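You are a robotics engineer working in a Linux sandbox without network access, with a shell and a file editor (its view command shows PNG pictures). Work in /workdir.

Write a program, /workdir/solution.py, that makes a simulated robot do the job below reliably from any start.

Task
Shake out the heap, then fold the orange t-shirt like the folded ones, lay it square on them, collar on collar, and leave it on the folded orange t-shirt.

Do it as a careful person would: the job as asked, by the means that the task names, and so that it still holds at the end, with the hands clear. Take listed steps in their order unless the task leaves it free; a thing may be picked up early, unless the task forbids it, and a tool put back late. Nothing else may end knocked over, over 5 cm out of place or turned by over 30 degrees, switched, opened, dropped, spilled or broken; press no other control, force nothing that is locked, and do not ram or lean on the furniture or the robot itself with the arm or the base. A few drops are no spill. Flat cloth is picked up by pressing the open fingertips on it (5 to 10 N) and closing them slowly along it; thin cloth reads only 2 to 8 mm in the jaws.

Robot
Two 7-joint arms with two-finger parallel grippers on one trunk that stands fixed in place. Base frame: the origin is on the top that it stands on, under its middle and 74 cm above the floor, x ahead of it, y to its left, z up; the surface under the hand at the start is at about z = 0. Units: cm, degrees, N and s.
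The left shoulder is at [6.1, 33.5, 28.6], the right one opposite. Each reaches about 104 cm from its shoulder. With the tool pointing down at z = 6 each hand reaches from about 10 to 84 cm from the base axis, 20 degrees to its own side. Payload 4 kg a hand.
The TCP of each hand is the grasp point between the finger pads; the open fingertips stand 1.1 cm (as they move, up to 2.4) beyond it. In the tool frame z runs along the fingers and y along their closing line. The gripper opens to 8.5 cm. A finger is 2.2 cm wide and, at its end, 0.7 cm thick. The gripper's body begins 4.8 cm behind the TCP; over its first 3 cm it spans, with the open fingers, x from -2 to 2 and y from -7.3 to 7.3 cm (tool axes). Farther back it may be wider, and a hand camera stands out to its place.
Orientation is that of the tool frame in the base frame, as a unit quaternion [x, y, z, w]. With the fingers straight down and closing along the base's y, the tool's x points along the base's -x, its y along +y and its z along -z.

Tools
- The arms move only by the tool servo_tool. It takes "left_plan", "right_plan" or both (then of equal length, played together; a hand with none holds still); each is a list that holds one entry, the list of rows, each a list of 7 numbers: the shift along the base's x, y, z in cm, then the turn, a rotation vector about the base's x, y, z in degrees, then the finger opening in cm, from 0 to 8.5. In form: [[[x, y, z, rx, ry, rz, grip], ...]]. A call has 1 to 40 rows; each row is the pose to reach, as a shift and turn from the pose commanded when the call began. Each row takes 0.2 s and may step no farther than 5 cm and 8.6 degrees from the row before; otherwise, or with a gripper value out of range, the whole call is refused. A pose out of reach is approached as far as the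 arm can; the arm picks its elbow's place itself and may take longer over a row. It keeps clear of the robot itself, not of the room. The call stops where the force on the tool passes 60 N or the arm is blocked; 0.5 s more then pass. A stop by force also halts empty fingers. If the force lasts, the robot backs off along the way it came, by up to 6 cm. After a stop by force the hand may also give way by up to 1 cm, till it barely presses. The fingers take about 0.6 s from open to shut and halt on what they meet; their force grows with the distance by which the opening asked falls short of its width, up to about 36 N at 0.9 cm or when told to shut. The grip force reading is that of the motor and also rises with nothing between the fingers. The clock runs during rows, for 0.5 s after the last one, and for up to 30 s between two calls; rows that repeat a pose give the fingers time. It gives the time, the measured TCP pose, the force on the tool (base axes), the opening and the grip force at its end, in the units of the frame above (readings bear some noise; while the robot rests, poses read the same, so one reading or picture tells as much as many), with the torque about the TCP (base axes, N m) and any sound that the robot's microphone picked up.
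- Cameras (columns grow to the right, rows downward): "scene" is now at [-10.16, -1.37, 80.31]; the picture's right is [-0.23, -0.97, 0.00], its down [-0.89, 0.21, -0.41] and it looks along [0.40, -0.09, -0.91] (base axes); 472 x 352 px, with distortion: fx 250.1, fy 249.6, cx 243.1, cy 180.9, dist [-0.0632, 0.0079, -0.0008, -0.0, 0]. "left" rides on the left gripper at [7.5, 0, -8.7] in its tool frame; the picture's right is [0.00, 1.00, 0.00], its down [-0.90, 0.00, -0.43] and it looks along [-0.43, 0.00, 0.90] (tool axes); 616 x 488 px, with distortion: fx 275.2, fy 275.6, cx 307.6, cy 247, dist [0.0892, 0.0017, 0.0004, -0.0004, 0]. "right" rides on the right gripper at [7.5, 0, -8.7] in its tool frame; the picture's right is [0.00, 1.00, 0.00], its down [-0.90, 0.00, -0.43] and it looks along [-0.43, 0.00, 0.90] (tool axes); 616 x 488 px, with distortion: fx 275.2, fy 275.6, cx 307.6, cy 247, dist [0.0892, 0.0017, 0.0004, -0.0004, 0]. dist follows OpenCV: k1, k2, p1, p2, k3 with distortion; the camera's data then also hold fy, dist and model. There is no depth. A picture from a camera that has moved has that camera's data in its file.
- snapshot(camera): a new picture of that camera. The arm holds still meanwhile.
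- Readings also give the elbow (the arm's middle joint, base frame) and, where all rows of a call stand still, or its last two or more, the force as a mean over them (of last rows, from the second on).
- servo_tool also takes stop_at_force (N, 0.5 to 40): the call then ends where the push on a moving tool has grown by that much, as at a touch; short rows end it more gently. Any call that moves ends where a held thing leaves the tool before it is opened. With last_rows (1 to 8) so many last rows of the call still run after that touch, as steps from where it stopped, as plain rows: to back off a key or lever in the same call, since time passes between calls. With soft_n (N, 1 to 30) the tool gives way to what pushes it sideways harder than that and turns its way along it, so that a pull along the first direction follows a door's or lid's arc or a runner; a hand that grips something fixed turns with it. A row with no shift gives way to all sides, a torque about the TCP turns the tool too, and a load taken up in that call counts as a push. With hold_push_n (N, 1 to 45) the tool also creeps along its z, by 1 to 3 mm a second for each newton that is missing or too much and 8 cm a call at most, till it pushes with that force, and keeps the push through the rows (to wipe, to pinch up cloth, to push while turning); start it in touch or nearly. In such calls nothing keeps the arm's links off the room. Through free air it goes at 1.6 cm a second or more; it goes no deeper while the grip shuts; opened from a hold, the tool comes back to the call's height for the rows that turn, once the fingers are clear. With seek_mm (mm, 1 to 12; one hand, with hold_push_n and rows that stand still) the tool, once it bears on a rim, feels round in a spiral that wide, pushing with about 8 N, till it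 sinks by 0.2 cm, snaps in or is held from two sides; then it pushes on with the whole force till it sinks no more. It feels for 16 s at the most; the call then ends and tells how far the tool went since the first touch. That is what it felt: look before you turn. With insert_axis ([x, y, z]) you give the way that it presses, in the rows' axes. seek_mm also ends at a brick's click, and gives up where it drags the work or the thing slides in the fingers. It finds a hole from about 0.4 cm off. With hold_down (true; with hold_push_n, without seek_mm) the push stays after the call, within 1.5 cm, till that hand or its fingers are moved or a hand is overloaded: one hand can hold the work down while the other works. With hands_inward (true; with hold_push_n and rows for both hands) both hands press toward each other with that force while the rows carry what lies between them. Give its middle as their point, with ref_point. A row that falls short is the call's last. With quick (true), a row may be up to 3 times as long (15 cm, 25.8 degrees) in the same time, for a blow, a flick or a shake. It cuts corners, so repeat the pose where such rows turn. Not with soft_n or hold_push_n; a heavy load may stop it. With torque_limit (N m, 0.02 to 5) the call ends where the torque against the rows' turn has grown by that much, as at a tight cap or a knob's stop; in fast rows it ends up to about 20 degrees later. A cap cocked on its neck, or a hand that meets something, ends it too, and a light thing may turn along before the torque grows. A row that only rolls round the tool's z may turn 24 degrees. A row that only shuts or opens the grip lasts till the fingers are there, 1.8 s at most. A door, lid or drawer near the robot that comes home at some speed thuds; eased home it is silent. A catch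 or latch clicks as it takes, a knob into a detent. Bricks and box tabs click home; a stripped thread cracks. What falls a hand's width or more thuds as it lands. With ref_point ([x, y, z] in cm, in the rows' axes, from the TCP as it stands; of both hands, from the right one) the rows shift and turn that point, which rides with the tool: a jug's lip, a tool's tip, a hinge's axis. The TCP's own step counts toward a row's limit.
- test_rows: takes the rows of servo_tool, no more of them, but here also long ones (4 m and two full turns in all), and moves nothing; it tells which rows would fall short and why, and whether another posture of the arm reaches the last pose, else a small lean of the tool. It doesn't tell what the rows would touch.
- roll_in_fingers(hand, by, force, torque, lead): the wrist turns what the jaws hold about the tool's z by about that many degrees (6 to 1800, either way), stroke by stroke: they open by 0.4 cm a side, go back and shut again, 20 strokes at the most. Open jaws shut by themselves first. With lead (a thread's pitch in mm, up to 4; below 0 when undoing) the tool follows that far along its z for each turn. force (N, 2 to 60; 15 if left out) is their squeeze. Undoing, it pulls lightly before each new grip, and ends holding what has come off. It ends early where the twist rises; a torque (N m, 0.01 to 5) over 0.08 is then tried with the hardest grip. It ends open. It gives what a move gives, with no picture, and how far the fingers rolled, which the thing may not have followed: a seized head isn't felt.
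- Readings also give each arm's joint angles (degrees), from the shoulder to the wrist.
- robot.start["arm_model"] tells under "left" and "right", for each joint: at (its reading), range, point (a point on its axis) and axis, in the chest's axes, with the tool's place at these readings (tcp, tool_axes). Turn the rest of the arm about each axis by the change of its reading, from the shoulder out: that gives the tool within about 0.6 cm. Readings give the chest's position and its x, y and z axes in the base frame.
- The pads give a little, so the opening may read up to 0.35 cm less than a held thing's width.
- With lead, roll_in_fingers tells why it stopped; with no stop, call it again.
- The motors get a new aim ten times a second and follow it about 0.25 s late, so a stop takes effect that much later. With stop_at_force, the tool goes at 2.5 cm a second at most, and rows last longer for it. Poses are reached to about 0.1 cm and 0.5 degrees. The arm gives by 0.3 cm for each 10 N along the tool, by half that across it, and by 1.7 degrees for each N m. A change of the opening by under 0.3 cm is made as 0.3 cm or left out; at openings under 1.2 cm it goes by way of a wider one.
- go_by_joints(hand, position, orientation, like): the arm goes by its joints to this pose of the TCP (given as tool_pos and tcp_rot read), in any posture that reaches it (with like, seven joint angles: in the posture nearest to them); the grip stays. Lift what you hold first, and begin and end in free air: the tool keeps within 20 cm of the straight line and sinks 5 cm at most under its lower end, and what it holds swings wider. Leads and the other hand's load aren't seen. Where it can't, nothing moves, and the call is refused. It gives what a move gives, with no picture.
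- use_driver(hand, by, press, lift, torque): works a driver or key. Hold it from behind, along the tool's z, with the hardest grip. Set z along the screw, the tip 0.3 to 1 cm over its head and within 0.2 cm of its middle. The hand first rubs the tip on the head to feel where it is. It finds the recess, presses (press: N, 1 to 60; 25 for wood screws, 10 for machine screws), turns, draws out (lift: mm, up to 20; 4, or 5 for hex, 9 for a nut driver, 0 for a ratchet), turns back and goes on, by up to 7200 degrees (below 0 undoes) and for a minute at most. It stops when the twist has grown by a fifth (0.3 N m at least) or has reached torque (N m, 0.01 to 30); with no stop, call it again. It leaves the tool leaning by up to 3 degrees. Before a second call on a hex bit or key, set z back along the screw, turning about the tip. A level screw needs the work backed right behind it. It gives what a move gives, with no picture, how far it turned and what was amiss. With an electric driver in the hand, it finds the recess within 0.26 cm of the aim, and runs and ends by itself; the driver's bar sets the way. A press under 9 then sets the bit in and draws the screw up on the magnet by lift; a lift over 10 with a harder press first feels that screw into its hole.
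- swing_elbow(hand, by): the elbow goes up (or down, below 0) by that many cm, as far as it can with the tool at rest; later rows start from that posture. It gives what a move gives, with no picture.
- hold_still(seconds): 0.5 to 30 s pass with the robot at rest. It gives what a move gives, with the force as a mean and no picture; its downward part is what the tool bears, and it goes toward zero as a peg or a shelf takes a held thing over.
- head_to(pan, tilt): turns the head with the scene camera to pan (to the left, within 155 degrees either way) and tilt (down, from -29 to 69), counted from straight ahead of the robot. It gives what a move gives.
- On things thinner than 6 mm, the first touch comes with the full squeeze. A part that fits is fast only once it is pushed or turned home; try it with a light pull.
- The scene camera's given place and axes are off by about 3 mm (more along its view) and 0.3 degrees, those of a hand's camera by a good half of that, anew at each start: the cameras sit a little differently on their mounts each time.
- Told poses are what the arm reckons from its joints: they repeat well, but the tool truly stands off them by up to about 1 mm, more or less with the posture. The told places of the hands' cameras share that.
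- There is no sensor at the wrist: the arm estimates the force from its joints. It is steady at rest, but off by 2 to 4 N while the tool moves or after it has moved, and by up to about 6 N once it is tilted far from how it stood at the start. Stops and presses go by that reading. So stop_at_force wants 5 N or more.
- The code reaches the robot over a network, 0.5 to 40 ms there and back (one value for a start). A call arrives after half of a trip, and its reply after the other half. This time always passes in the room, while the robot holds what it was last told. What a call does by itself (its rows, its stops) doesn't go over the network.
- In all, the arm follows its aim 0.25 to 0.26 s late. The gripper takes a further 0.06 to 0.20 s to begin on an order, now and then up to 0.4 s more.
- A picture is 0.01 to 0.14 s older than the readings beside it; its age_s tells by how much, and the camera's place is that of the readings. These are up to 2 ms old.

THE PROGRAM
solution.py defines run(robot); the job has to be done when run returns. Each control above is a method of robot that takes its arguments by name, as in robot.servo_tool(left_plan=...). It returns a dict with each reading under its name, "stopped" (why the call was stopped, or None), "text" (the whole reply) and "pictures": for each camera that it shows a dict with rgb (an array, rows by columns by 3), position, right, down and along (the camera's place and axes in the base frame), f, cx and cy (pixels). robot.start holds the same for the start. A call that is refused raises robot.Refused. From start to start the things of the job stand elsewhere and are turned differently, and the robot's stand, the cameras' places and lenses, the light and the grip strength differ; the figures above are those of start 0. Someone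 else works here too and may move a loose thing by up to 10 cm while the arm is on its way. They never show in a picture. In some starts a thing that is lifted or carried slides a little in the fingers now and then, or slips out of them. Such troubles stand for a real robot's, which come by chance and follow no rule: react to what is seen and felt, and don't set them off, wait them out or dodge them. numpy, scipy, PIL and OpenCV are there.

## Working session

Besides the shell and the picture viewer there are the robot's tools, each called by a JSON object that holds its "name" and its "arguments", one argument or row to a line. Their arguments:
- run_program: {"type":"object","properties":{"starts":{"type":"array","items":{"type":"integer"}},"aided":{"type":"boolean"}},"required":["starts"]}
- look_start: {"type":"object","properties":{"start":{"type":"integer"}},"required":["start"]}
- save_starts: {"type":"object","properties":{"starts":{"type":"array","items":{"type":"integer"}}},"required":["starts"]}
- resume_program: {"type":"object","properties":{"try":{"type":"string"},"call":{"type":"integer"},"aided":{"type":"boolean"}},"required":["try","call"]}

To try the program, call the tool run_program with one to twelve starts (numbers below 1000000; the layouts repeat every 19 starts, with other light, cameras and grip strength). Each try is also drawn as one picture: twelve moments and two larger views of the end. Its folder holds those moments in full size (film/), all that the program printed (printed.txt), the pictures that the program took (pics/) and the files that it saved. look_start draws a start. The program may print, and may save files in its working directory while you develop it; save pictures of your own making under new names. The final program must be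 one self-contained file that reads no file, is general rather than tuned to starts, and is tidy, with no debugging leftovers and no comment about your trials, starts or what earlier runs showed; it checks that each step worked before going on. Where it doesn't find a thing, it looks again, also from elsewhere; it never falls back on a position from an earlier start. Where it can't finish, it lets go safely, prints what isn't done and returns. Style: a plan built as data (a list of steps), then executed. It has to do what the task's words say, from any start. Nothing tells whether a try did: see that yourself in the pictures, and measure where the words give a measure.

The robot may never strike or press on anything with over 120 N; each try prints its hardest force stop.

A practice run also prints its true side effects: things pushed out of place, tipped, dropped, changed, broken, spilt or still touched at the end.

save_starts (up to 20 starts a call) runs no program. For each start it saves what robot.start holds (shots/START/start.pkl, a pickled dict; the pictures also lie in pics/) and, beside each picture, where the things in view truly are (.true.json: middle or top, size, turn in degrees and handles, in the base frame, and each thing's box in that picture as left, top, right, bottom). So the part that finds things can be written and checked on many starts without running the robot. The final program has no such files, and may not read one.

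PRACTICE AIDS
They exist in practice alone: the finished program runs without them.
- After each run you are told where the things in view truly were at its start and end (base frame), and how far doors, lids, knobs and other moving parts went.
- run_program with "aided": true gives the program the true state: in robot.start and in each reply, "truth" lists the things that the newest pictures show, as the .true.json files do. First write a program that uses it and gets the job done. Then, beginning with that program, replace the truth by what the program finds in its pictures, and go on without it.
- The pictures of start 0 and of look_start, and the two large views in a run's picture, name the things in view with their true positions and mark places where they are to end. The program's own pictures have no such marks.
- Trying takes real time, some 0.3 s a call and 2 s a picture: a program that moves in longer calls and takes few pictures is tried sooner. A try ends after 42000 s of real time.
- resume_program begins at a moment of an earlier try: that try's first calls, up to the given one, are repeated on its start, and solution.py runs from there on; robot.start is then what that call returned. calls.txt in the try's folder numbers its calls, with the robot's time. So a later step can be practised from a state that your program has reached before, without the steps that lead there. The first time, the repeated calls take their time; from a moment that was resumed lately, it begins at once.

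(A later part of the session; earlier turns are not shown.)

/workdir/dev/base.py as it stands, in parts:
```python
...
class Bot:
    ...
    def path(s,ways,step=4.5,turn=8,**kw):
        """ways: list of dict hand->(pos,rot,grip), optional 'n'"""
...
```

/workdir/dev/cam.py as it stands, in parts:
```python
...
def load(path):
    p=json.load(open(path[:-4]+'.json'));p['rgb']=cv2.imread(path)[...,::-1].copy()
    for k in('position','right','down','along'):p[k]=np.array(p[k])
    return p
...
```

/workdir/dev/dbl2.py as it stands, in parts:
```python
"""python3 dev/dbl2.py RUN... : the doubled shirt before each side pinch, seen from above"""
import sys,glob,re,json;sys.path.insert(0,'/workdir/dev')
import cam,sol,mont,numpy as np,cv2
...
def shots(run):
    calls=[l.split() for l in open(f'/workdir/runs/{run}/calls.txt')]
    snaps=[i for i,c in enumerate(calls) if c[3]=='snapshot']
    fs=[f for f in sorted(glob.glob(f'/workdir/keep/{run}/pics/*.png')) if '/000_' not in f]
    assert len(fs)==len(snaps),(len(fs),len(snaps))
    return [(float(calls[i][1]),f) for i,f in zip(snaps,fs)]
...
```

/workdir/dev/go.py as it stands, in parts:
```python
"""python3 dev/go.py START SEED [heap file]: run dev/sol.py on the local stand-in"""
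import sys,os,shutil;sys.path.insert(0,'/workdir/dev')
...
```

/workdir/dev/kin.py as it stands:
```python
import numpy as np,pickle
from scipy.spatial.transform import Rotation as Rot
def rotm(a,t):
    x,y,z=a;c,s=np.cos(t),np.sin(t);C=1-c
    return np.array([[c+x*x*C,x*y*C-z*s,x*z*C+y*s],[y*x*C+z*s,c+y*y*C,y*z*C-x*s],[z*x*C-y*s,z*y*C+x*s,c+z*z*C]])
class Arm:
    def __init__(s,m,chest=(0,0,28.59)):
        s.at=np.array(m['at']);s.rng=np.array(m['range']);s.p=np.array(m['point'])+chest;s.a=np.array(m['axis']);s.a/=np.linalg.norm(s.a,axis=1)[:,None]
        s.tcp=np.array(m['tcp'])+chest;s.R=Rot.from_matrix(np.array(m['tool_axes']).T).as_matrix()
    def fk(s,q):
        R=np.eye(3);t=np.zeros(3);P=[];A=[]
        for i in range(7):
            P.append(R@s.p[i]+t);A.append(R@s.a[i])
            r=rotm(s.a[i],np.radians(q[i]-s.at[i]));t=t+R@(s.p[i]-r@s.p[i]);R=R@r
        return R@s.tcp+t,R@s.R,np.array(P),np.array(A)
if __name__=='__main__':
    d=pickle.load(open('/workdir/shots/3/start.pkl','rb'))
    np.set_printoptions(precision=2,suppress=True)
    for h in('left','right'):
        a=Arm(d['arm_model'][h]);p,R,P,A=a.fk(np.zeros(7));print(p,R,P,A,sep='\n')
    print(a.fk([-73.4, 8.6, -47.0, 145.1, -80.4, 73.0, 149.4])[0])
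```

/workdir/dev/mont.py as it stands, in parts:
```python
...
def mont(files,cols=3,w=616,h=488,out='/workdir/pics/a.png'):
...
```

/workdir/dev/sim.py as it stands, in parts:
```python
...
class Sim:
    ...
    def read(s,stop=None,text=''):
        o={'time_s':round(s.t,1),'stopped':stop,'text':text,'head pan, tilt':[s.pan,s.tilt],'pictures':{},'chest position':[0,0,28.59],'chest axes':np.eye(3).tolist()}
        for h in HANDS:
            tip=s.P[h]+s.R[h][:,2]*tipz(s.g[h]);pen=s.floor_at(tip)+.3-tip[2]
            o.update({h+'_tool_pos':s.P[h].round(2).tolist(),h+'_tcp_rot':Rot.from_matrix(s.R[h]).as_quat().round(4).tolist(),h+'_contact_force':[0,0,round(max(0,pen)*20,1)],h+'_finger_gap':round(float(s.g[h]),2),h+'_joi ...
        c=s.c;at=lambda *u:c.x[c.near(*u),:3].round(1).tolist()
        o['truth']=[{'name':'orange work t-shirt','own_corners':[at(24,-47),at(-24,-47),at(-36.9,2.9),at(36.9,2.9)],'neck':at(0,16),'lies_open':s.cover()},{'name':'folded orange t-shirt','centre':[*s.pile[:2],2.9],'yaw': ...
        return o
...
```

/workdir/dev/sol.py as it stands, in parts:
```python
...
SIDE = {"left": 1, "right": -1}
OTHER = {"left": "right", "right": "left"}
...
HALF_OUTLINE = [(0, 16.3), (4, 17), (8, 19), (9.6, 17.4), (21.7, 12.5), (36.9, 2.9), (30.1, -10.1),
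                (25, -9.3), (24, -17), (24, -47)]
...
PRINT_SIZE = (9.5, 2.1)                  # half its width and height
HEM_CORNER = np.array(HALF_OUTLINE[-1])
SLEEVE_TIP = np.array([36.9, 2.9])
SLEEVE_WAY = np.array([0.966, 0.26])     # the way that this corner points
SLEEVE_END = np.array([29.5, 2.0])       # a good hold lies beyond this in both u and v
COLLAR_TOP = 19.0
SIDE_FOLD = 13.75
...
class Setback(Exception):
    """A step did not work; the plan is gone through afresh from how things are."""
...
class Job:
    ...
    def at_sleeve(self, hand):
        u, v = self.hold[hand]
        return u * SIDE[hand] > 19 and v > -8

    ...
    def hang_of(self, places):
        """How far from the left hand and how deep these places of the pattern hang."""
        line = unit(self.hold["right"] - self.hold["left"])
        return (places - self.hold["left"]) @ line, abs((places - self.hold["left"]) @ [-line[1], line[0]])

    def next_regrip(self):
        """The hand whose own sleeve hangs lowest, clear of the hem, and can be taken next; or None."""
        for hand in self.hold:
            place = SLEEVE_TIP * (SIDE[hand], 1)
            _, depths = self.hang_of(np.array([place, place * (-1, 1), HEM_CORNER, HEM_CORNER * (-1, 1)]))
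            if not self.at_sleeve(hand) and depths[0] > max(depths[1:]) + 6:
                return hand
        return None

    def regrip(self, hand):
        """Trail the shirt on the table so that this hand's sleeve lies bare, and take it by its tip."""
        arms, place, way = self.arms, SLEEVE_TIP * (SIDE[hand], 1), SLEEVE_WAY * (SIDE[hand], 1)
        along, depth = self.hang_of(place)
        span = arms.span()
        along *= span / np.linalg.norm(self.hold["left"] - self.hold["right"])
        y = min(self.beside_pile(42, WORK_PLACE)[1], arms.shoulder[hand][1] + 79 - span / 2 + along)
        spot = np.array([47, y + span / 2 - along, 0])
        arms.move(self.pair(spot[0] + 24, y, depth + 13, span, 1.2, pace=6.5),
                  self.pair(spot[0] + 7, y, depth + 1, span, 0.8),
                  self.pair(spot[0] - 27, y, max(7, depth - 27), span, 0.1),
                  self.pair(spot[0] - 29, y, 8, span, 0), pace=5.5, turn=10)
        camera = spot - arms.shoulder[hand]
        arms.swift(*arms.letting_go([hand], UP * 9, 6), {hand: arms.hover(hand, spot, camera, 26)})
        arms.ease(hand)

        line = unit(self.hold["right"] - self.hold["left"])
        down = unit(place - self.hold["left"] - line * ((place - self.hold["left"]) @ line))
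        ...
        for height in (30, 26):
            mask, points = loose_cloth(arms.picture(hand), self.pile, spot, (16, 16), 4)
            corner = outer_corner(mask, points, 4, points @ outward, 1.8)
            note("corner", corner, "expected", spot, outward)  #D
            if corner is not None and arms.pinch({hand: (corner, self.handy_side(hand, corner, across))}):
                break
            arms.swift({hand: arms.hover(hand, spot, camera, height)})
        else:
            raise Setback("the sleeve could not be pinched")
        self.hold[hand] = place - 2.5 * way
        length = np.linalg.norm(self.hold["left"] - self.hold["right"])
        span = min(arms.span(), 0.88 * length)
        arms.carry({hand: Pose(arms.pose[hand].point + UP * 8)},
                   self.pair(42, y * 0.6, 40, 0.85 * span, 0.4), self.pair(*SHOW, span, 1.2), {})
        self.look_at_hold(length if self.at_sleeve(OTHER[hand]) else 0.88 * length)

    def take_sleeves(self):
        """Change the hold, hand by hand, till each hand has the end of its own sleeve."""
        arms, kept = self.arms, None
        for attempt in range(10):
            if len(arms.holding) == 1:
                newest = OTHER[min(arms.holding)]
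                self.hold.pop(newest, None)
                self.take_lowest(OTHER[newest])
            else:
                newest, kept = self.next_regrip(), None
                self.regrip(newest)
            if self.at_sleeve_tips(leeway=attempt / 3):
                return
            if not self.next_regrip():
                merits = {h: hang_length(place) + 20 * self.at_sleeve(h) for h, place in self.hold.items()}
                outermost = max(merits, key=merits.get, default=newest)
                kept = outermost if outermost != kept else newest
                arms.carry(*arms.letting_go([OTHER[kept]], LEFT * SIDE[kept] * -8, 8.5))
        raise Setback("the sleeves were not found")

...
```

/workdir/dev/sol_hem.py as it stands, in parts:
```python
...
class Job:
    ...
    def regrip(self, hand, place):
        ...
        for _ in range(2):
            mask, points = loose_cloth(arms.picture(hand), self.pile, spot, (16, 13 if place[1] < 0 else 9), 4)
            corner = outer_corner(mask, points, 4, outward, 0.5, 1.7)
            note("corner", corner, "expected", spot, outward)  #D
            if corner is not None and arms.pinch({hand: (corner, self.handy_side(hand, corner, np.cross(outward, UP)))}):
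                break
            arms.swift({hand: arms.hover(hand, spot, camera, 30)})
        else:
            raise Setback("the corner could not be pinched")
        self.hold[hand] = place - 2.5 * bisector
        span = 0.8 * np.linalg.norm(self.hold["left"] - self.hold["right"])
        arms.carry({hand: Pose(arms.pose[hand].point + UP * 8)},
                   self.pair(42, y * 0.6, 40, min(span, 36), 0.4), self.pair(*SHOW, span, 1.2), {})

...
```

View /workdir/pics/a.png

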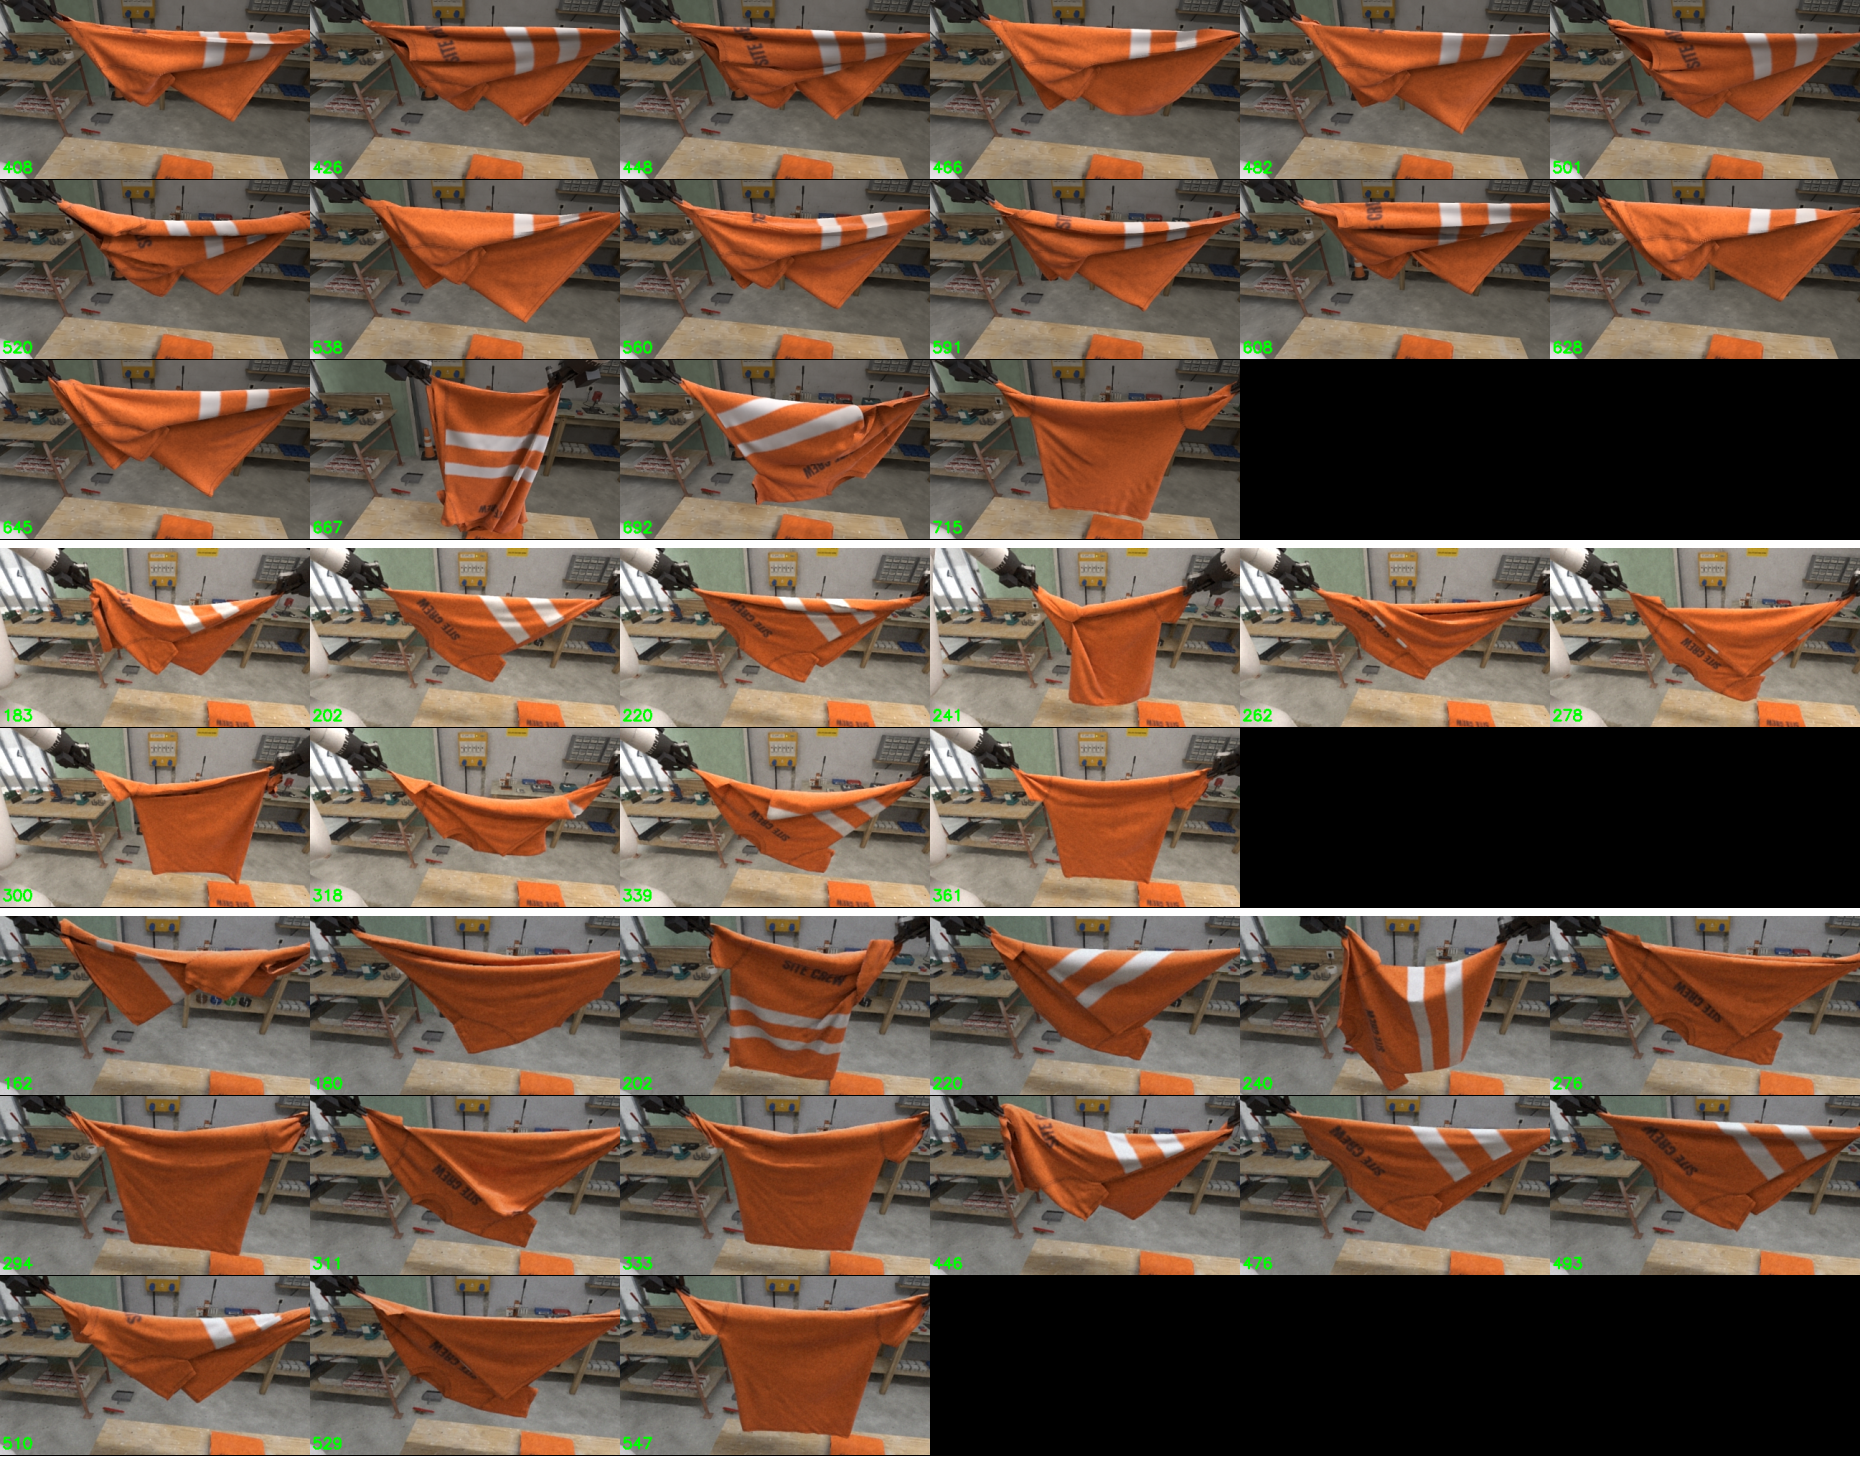

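```bash
cd /workdir; cat > dev/hangs.py <<'P'
"""python3 dev/hangs.py RUN T0 T1 : taker's first and last view of each one-hand hang"""
import sys;sys.path.insert(0,'/workdir/dev')
from dbl2 import *
run,t0,t1=sys.argv[1],float(sys.argv[2]),float(sys.argv[3])
sh=[s for s in shots(run) if t0<s[0]<t1];ims=[]
for i,(t,f) in enumerate(sh[:-1]):
    if 'scene' in f or 'scene' not in sh[i+1][1] or sh[i+1][0]-t>.3:continue
    p=cam.load(f);im=cv2.imread(f)
    if p['down'][2]>0:im=im[::-1,::-1]
    im=im[:,64:552].copy();cv2.putText(im,f'{t:.0f} {f.split("_")[-1][0]}',(3,470),0,1.2,(0,255,0),2);ims.append(im)
mont.mont(ims[:32],8,230,230)
P
python3 dev/hangs.py 027_start51 190 450
```

```text
(no output)
```

View /workdir/pics/a.png

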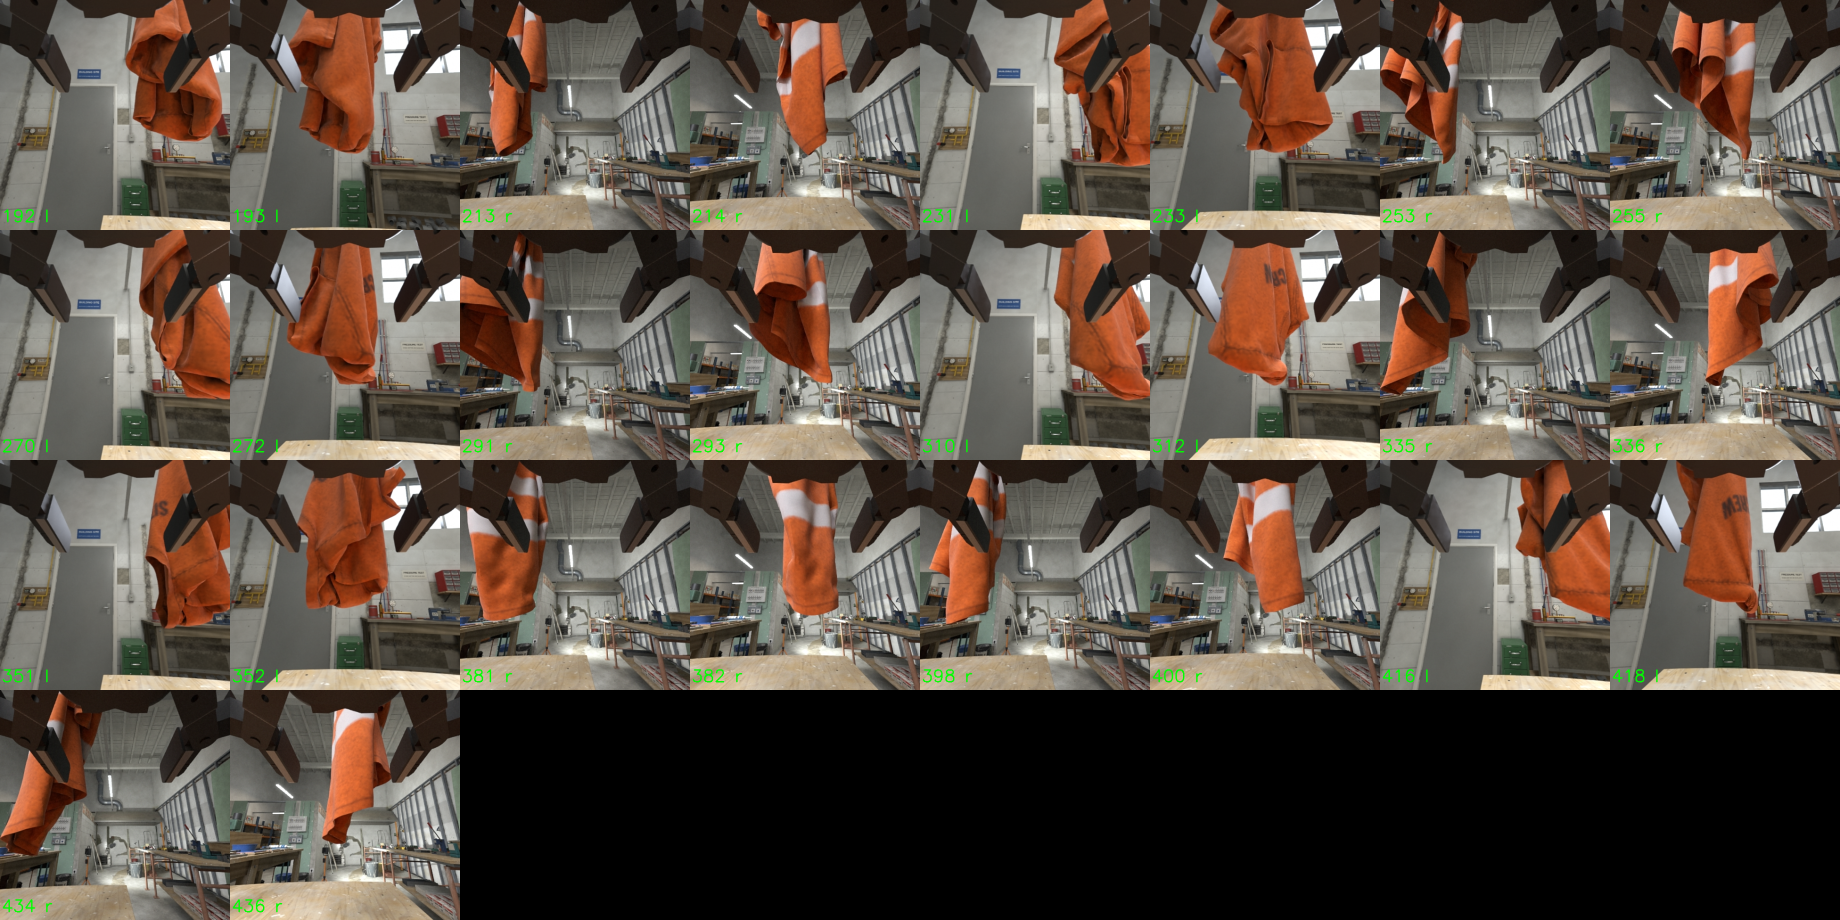

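```bash
cd /workdir; cat dev/dbl2.py; python3 dev/dbl2.py 027_start34
```

```text
"""python3 dev/dbl2.py RUN... : the doubled shirt before each side pinch, seen from above"""
import sys,glob,re,json;sys.path.insert(0,'/workdir/dev')
import cam,sol,mont,numpy as np,cv2
from sol import *
S=7
def shots(run):
    calls=[l.split() for l in open(f'/workdir/runs/{run}/calls.txt')]
    snaps=[i for i,c in enumerate(calls) if c[3]=='snapshot']
    fs=[f for f in sorted(glob.glob(f'/workdir/keep/{run}/pics/*.png')) if '/000_' not in f]
    assert len(fs)==len(snaps),(len(fs),len(snaps))
    return [(float(calls[i][1]),f) for i,f in zip(snaps,fs)]
def steps(run):
    return [(float(m[0]),m[1],m[2],m[3]) for m in re.findall(r'^(\d+) s, jaws at (\S+) and (\S+) cm: (.*)',open(f'/workdir/runs/{run}/printed.txt').read(),re.M)]
if __name__=='__main__':
  ims=[]
  for run in sys.argv[1:]:
    sh=shots(run);st=steps(run)
    for k,(t,a,b,name) in enumerate(st):
        if name!='take it along one side':continue
        fs=[f for tt,f in sh if t<tt<st[k+1][0]+.6 and 'scene' not in f]
        p=cam.load(fs[1]);c=p['position']
        g=Frame(np.array([c[0],c[1],1.]),LEFT,-AHEAD)
        best=max((match_print(p,g._replace(origin=g.origin+[dx,dy,0]),7) for dx in(-6,0,6) for dy in(-6,0,6)),key=lambda x:x[1])[0]
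        fr=Frame(best.origin*[1,1,0]+[0,0,.6],LEFT,-AHEAD)
        us=np.arange(42,-42,-1/S);vs=np.arange(-24,26,1/S)
        im=colours(p,fr.grid(us,vs)).astype(np.uint8)[...,::-1].copy()
        for v in(7,-13.8):cv2.circle(im,(int((42-13.75)*S),int((v+24)*S)),4,(0,255,0),1)
        cv2.putText(im,f'{run} {t:.0f}s {st[k+1][1]} {st[k+1][2]} -> {st[k+2][1]} {st[k+2][2]} at {fr.origin[:2].round()}',(3,14),0,.5,(255,0,0),1);ims.append(im)
  mont.mont(ims,3,84*S,50*S)
```

View /workdir/pics/a.png

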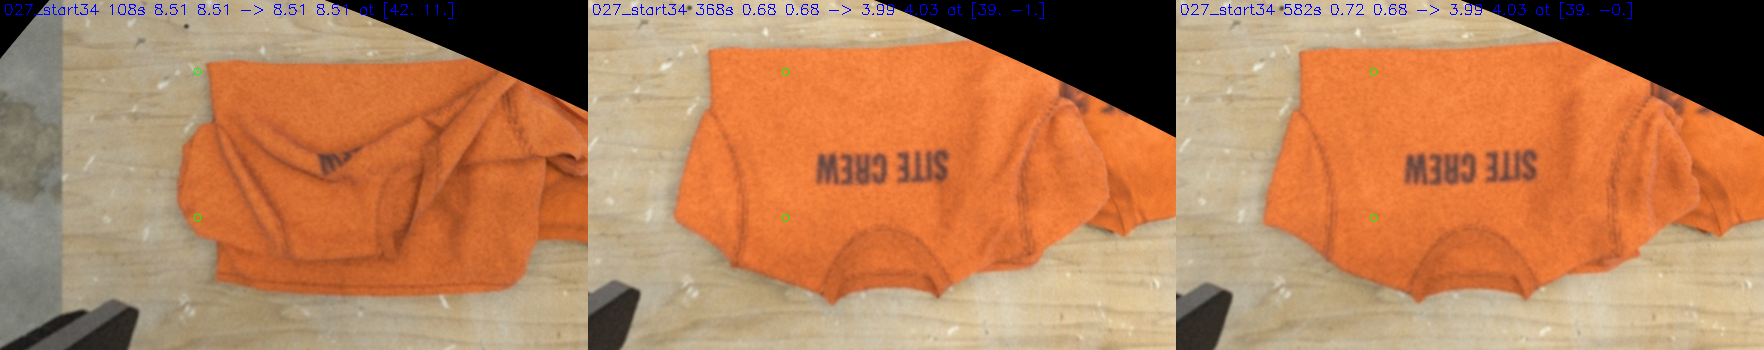

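```bash
cd /workdir; sed -n 30,60p runs/027_start34/calls.txt; ls runs/027_start34/film; python3 - <<'P'
import sys;sys.path.insert(0,'/workdir/dev')
from dbl2 import *
sh=[s for s in shots('027_start34') if 60<s[0]<135];print(sh)
mont.mont([cv2.imread(f) for t,f in sh],4,462,366)
P
```

```text
30 54.2 s servo_tool
31 54.3 s snapshot
32 56.0 s servo_tool
33 58.3 s servo_tool
34 62.0 s servo_tool
35 62.1 s snapshot
36 63.2 s servo_tool
37 63.2 s snapshot
38 64.3 s servo_tool
39 64.4 s snapshot
40 68.2 s servo_tool
41 73.7 s servo_tool
42 78.1 s servo_tool
43 85.0 s go_by_joints
44 87.6 s go_by_joints
45 87.7 s snapshot
46 87.7 s snapshot
47 89.5 s servo_tool
48 90.2 s servo_tool
49 96.2 s servo_tool
50 101.3 s servo_tool
51 108.5 s servo_tool
52 112.0 s servo_tool
53 116.7 s go_by_joints
54 126.1 s go_by_joints
55 126.1 s snapshot
56 126.2 s snapshot
57 129.4 s go_by_joints
58 131.0 s go_by_joints
59 131.0 s snapshot
60 131.1 s snapshot
00_0s.png
01_63s.png
02_162s.png
03_253s.png
04_294s.png
05_353s.png
06_446s.png
07_468s.png
08_493s.png
09_519s.png
10_546s.png
11_630s.png
[(62.1, '/workdir/keep/027_start34/pics/043_scene.png'), (63.2, '/workdir/keep/027_start34/pics/045_scene.png'), (64.4, '/workdir/keep/027_start34/pics/047_scene.png'), (87.7, '/workdir/keep/027_start34/pics/055_left.png'), (87.7, '/workdir/keep/027_start34/pics/056_right.png'), (126.1, '/workdir/keep/027_start34/pics/071_right.png'), (126.2, '/workdir/keep/027_start34/pics/072_left.png'), (131.0, '/workdir/keep/027_start34/pics/075_left.png'), (131.1, '/workdir/keep/027_start34/pics/076_right.png'), (131.1, '/workdir/keep/027_start34/pics/077_scene.png'), (133.4, '/workdir/keep/027_start34/pics/079_left.png'), (134.4, '/workdir/keep/027_start34/pics/081_left.png')]
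```

View /workdir/pics/a.png

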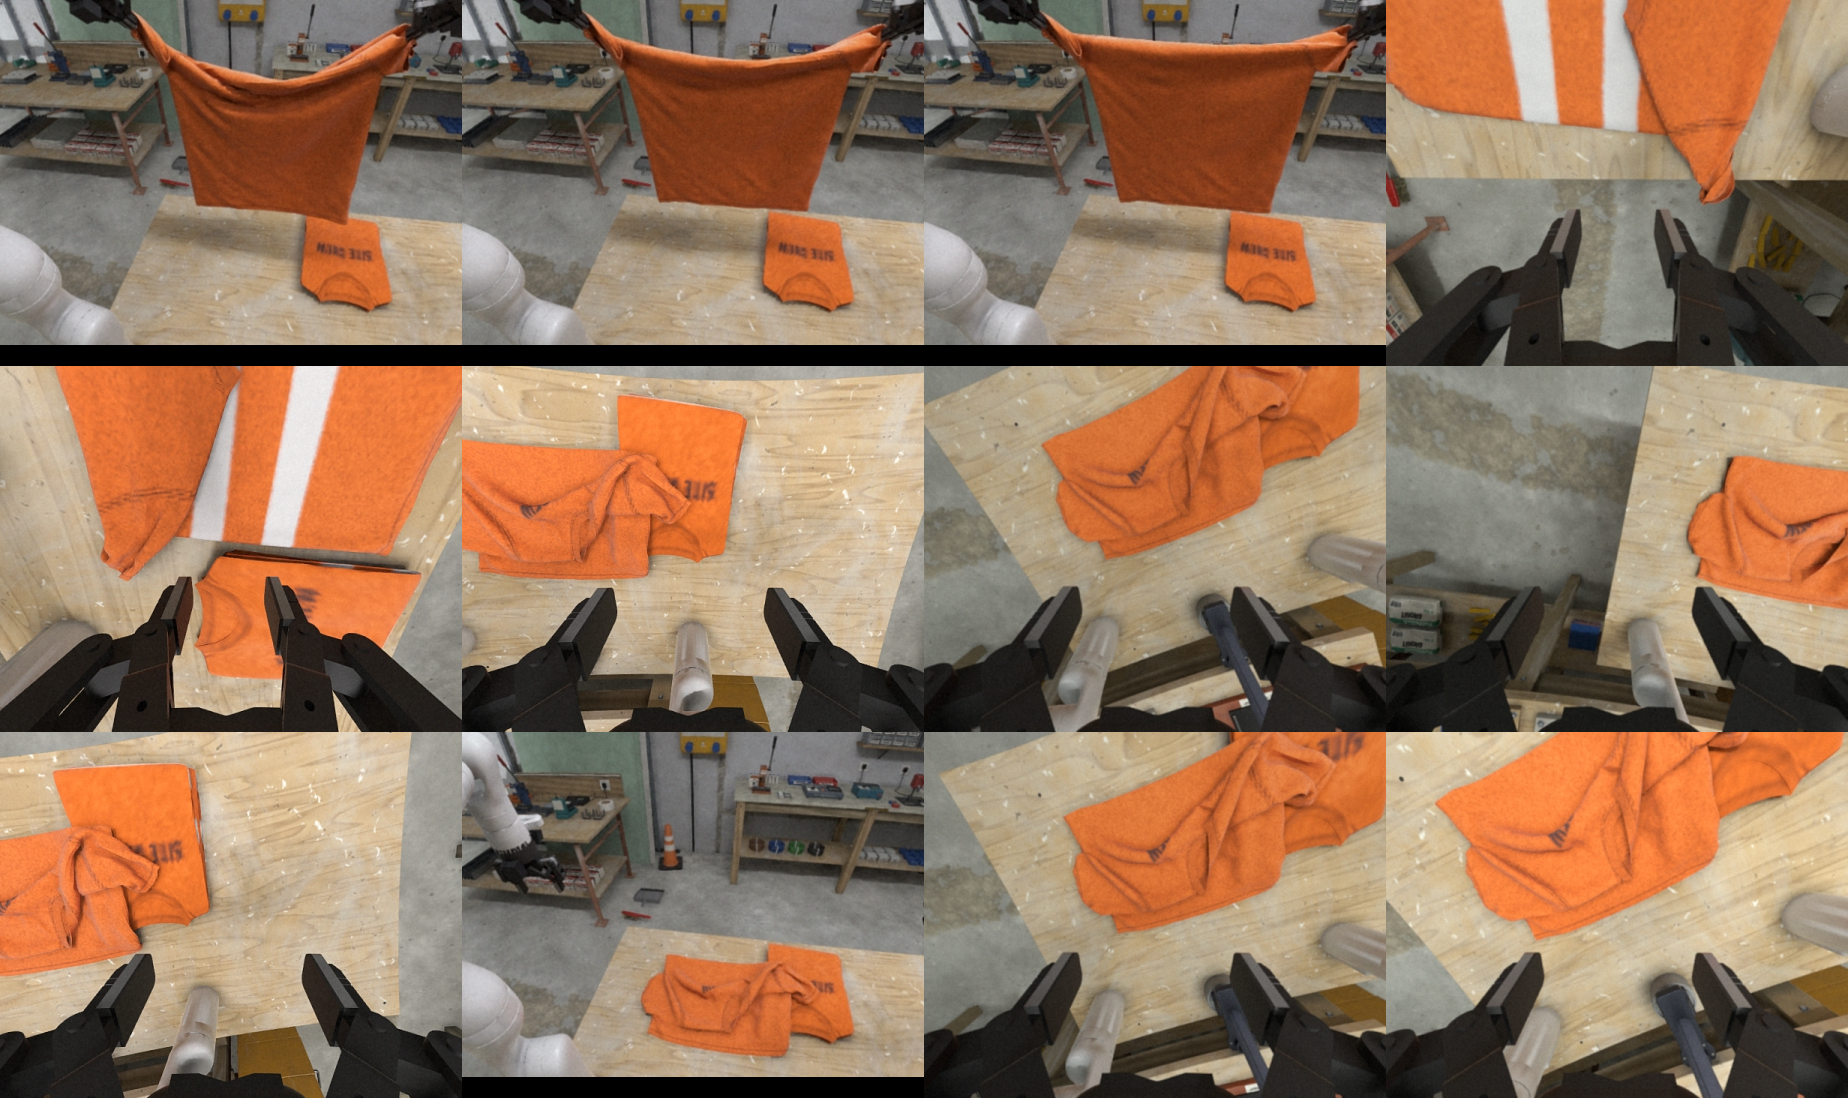

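```bash
cd /workdir; cp dev/sol.py dev/old/sol_029.py; python3 - <<'P'
s=open('dev/sol.py').read()
s=s.replace('''HEM_CORNER = np.array(HALF_OUTLINE[-1])
SLEEVE_TIP = np.array([36.9, 2.9])
SLEEVE_WAY = np.array([0.966, 0.26])     # the way that this corner points
''','''HEM_CORNER = np.array(HALF_OUTLINE[-1])
HEM_WAY = np.array([0.707, -0.707])      # the way that this corner points
SLEEVE_TIP = np.array([36.9, 2.9])
SLEEVE_WAY = np.array([0.966, 0.26])
''')
old=s[s.index('    def next_regrip(self):'):s.index('        along *= span')]
new='''    def next_regrip(self):
        """The hand to move next, a corner that hangs clear for it and the way that this points; or None.

        The corner is the hand's own sleeve if that hangs lowest, or beside a shirt held by both ends of
        its hem. A shirt held by collar and hem shows no sleeve, and is first taken by the other hem corner.
        """
        at_hem = [h for h, (_, v) in self.hold.items() if v < HEM_CORNER[1] + 12]
        for hand in self.hold:
            mirror = (SIDE[hand], 1)
            _, depths = self.hang_of(np.array([SLEEVE_TIP, SLEEVE_TIP * (-1, 1), HEM_CORNER, HEM_CORNER * (-1, 1)]) * mirror)
            lowest = max(depths[1:]) + 6 < depths[0] < 62 and not self.at_sleeve(hand)
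            on_the_left = (self.hold["left"][0] - self.hold["right"][0]) * SIDE[hand] > 25
            if lowest or len(at_hem) == 2 and on_the_left:
                return hand, SLEEVE_TIP * mirror, SLEEVE_WAY * mirror
        for hand, (u, v) in self.hold.items():
            if at_hem == [OTHER[hand]] and abs(u) < 17 and v > 0:
                mirror = (-np.copysign(1, self.hold[OTHER[hand]][0]), 1)
                return hand, HEM_CORNER * mirror, HEM_WAY * mirror
        return None

    def regrip(self, hand, place, way):
        """Trail the shirt on the table so that this corner lies bare, and take it with this hand."""
        arms = self.arms
        along, depth = self.hang_of(place)
        span = arms.span()
'''
s=s.replace(old,new)
s=s.replace('''        along *= span / np.linalg.norm(self.hold["left"] - self.hold["right"])
''','''        along = max(-4, along * span / np.linalg.norm(self.hold["left"] - self.hold["right"]))
''')
s=s.replace('raise Setback("the sleeve could not be pinched")','raise Setback("the corner could not be pinched")')
s=s.replace('''                newest, kept = self.next_regrip(), None
                self.regrip(newest)
''','''                newest, place, way = self.next_regrip()
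                self.regrip(newest, place, way)
                kept = None
''')
open('dev/sol.py','w').write(s)
P
cat dev/go.py; cat dev/two.sh; grep -n "def \|^class " dev/sim.py; grep -n snapshot runs/027_start51/calls.txt | awk '$2>180 && $2<250'; sed -n 80,125p runs/027_start51/calls.txt | tr '\n' ';'
```

```text
"""python3 dev/go.py START SEED [heap file]: run dev/sol.py on the local stand-in"""
import sys,os,shutil;sys.path.insert(0,'/workdir/dev')
from sim import *
import sol
st,seed=int(sys.argv[1]),int(sys.argv[2]);kw=eval('dict('+(sys.argv[3] if len(sys.argv)>3 else '')+')');slip=kw.pop('slip',None)
out=f'/tmp/go{st}_{seed}';shutil.rmtree(out,True);os.makedirs(out)
s=Sim(st,seed,out=out,**kw);s.slip=slip
try:sol.run(s)
finally:
    print(f'RESULT {s.score()} t {s.t:.0f} active {s.active:.0f}',*[n[:150] for n in s.notes],sep='\n')
    s.sheet(out+'/sheet.png',cols=8,extra=[s.topview(2400)[100:420]],n=32);im=cv2.imread(out+'/sheet.png');cv2.imwrite(out+'/sheet.png',cv2.resize(im,None,fx=.7,fy=.7,interpolation=cv2.INTER_AREA))
#!/bin/bash
# two.sh "8 0" "4 1": run two local tries at once
i=0; for a in "$@"; do i=$((i+1)); timeout 550 python3 /workdir/dev/go.py $a > /tmp/o$i.txt 2>&1 & done; wait
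for k in $(seq $i); do echo "--- $k"; grep -v '^   [lr] \|snap\| rows $\| rows  $\|^TEST\|^push' /tmp/o$k.txt | cut -c1-170 | tail -${N:-60}; done
10:def tipz(g):return float(np.interp(g,[0,2,4,6,8.5],[2.4,2.33,2.14,1.8,1.1]))
11:def un(v):return v/np.linalg.norm(v)
12:def texture():
22:def tube(a,b,r,n=10,k=6):
29:def normals(V,T):
33:class Refused(Exception):pass
34:class Sim:
36:    def __init__(s,start=0,seed=0,out=None,heap=True,first=(35,2),**kw):
56:    def boxes(s):
59:    def make_heap(s):
70:    def real_heap(s):
86:    def caps(s,h):
91:    def links(s,h):
94:    def floor_at(s,p):
98:    def grip(s,h,dt):
116:    def tick(s,dt=.01):
131:    def play(s,traj,grips,dur):
159:    def drop(s,h):s.dropped[h]=s.t;s.c.w[s.held[h]['i']]=1;s.held[h]=None
160:    def clash(s):
168:    def read(s,stop=None,text=''):
176:    def rows(s,kw,check=True):
190:    def servo_tool(s,**kw):
195:    def test_rows(s,**kw):
199:    def go_by_joints(s,hand,position,orientation,like=None):
203:    def wait(s,t):
206:    def hold_still(s,seconds):s.wait(seconds);return s.read()
207:    def head_to(s,pan,tilt):
210:    def snapshot(s,camera):
216:    def picture(s,c):
226:    def render(s,p,W,H,own=None,arms=True):
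235:        def draw(V,T,U,id0):
250:    def free(s,o,at,f,W,H,arms=True,up=(0,0,1)):
254:    def view(s):
256:    def topview(s,f=3000,arms=False):return s.free(s.pile+[0,0,400],s.pile+[0,0,0.],f,640,520,arms,s.pax)
257:    def cover(s):
259:        def area(X):
265:    def score(s):
268:    def sheet(s,name='/workdir/pics/a.png',cols=6,extra=(),n=24):
274:    def hang(s,pts):
282:    def place(s,h,p,R,like=(0,20,0,90,0,70,0)):
88:88 182.9 s snapshot
92:92 192.1 s snapshot
93:93 192.1 s snapshot
95:95 193.2 s snapshot
96:96 193.3 s snapshot
99:99 205.0 s snapshot
103:103 212.6 s snapshot
104:104 212.6 s snapshot
106:106 214.5 s snapshot
107:107 214.5 s snapshot
110:110 223.0 s snapshot
114:114 231.1 s snapshot
115:115 231.1 s snapshot
117:117 233.1 s snapshot
118:118 233.2 s snapshot
121:121 244.6 s snapshot
80 169.3 s hold_still;81 169.3 s snapshot;82 169.4 s snapshot;83 170.7 s servo_tool;84 170.7 s snapshot;85 170.7 s snapshot;86 178.5 s servo_tool;87 182.8 s servo_tool;88 182.9 s snapshot;89 186.0 s servo_tool;90 189.9 s servo_tool;91 192.1 s hold_still;92 192.1 s snapshot;93 192.1 s snapshot;94 193.2 s servo_tool;95 193.2 s snapshot;96 193.3 s snapshot;97 201.7 s servo_tool;98 205.0 s servo_tool;99 205.0 s snapshot;100 207.5 s servo_tool;101 210.4 s servo_tool;102 212.6 s hold_still;103 212.6 s snapshot;104 212.6 s snapshot;105 214.5 s servo_tool;106 214.5 s snapshot;107 214.5 s snapshot;108 219.7 s servo_tool;109 223.0 s servo_tool;110 223.0 s snapshot;111 225.5 s servo_tool;112 229.0 s servo_tool;113 231.1 s hold_still;114 231.1 s snapshot;115 231.1 s snapshot;116 233.1 s servo_tool;117 233.1 s snapshot;118 233.2 s snapshot;119 241.0 s servo_tool;120 244.6 s servo_tool;121 244.6 s snapshot;122 248.2 s servo_tool;123 251.1 s servo_tool;124 253.2 s hold_still;125 253.2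 s snapshot;
```

```bash
cd /workdir; sed -n 34,85p dev/sim.py; sed -n 274,300p dev/sim.py; grep -l "\.hang(" dev/*.py
```

```text
class Sim:
    Refused=Refused
    def __init__(s,start=0,seed=0,out=None,heap=True,first=(35,2),**kw):
        s.first=first
        s.rs=np.random.RandomState(seed);s.dropped={};s.e0={};s.out=out;s.no=start%19
        d=pickle.load(open(f'/workdir/shots/{s.no}/start.pkl','rb'));s.d0=d
        tr=json.load(open(f'/workdir/shots/{s.no}/pics/000_scene.true.json'))['things']
        for c in HANDS:tr+=json.load(open(f'/workdir/shots/{s.no}/pics/000_{c}.true.json'))['things']
        f=[t for t in tr if t['name'].startswith('folded') and t['centre'][2]>2][0]
        s.pile=np.array(f['centre'][:2]+[0.]);s.pyaw=np.radians(f['yaw']-90)
        hp=[t for t in tr if 'work' in t['name']];s.heap0=np.array(hp[0]['centre']) if hp else s.pile+[0,63,0]
        s.arm={h:Arm(d['arm_model'][h]) for h in HANDS};s.q={h:np.array(d['arm_model'][h]['at']) for h in HANDS}
        s.P={};s.R={}
        for h in HANDS:s.P[h],s.R[h]=s.arm[h].fk(s.q[h])[:2]
        s.g={h:8.5 for h in HANDS};s.gc=dict(s.g);s.held={h:None for h in HANDS};s.pan,s.tilt=d['head pan, tilt'];s.t=0;s.active=0;s.film=[];s.tf=0;s.npic=0;s.calls=0;s.notes=[];s.layers=9
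        s.c=Cloth(**kw)
        a=s.pyaw*.4;s.tax=np.array([np.cos(a),np.sin(a),0]);s.tay=np.array([-np.sin(a),np.cos(a),0])
        s.tc=s.pile+s.tax*(24-40)+s.tay*(np.linalg.norm((s.heap0-s.pile)[:2])+15-67.5)
        s.boxes();s.asleep=0
        if heap=='odd':s.make_heap()
        elif heap:s.real_heap()
        s.start=s.read();s.start['pictures']={c:s.picture(c) for c in('scene','left','right')};s.start['arm_model']=d['arm_model']
    def boxes(s):
        s.pax=np.array([np.cos(s.pyaw),np.sin(s.pyaw),0]);s.pay=np.array([-s.pax[1],s.pax[0],0])
        s.c.BX=p4([s.tc+[0,0,-3],[40,67.5,3],s.tax,s.pile+s.pax*1.2+[0,0,1],[16.2,13.2,2.2],s.pax])
    def make_heap(s):
        c=s.c;k=s.rs.randint(4);fn=f'/tmp/heap{k}.npy'
        if not os.path.exists(fn):
            rs=np.random.RandomState(k);i=c.near(*[(0,-12),(3,-16),(-4,-8),(8,-20)][k]);c.x[:,:3]=np.c_[c.U-c.U[i],60+rs.rand(c.n)*.1];c.w[i]=0;BX=c.BX;c.BX=p4([[0,0,-3],[99,99,3],[1,0,0]]);dm=c.damp;c.damp=4
            for _ in range(200):c.step()
            c.tv[i,2]=-40
            for _ in range(120):c.step()
            c.w[i]=1
            for _ in range(80):c.step()
            c.BX=BX;c.damp=dm;np.save(fn,c.x)
        x=np.load(fn);x[:,:2]-=x[:,:2].mean(0);x[:,:3]=Rot.from_euler('z',s.rs.uniform(0,6.28)).apply(x[:,:3]);x[:,:2]+=s.heap0[:2];c.x[:]=x;c.v[:]=0;s.asleep=99
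    def real_heap(s):
        c=s.c;k=s.rs.randint(2);fn=f'/tmp/rheap{k}_{s.first[0]}.npy';j=c.near(*s.first)
        if not os.path.exists(fn):
            s.make_heap();BX=c.BX;c.BX=p4([[0,0,-3],[299,299,3],[1,0,0]]);dm=c.damp;c.damp=4;m=c.x[:,:2].mean(0)
            d=un(c.x[j,:2]-m);c.w[j]=0
            for goal,n in((np.r_[c.x[j,:2],14],60),(np.r_[m+d*22,6],80),(np.r_[m+d*25,.4],40)):
                if n==60:
                    for _ in range(150):
                        r=c.x[:,:2]-m;l=np.linalg.norm(r,axis=1);o=(l>10.5);c.v[o,:2]=-r[o]/l[o,None]*25;c.step()
                c.tv[j,:3]=(goal-c.x[j,:3])/(n*.01)
                for _ in range(n):c.step()
            c.w[j]=1
            for _ in range(60):c.step()
            c.BX=BX;c.damp=dm;np.save(fn,c.x)
        x=np.load(fn);x[:,:2]-=x[:,:2].mean(0);x[:,:3]=Rot.from_euler('z',np.arctan2(.5,-.85)-np.arctan2(x[j,1],x[j,0])+s.rs.uniform(-.3,.3)).apply(x[:,:3]);x[:,:2]+=s.heap0[:2]+[6,-3];c.x[:]=x;c.v[:]=0;s.asleep=99
    # ---- physics
    def hang(s,pts):
        """put the shirt into both hands: pts[h]=(u,v)"""
        c=s.c;a,b=(np.array(pts[h],float) for h in HANDS);d=un(b-a);n=np.array([-d[1],d[0]]);n*=np.sign(((c.U-a)@n).mean());e=un(s.P['right']-s.P['left'])
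        k=np.linalg.norm(s.P['right']-s.P['left'])/np.linalg.norm(b-a)
        c.x[:,:3]=s.P['left']+np.outer((c.U-a)@d*k,e)+np.outer((c.U-a)@n,[0,0,-1])+s.rs.randn(c.n,3)*.05;c.v[:]=0
        for h in HANDS:
            m=np.where(np.linalg.norm(c.U-pts[h],axis=1)<1.6)[0];c.w[m]=0;s.held[h]={'i':m,'q':(c.x[m,:3]-s.P[h])@s.R[h],'g':.5,'press':False};s.g[h]=.25;s.gc[h]=0
        s.asleep=0
    def place(s,h,p,R,like=(0,20,0,90,0,70,0)):
        s.q[h],s.P[h],s.R[h]=ik(s.arm[h],like,np.array(p,float),R.as_matrix(),300)
if __name__=='__main__':
    t=time.time();s=Sim(8);print(time.time()-t)
    import mont
    mont.mont([s.start['pictures'][c]['rgb'][...,::-1] for c in('scene','left','right')]+[s.d0['pictures'][c]['rgb'][...,::-1] for c in('scene','left','right')],3)
dev/c1.py
dev/e1.py
dev/l1.py
dev/l2.py
dev/l3.py
```

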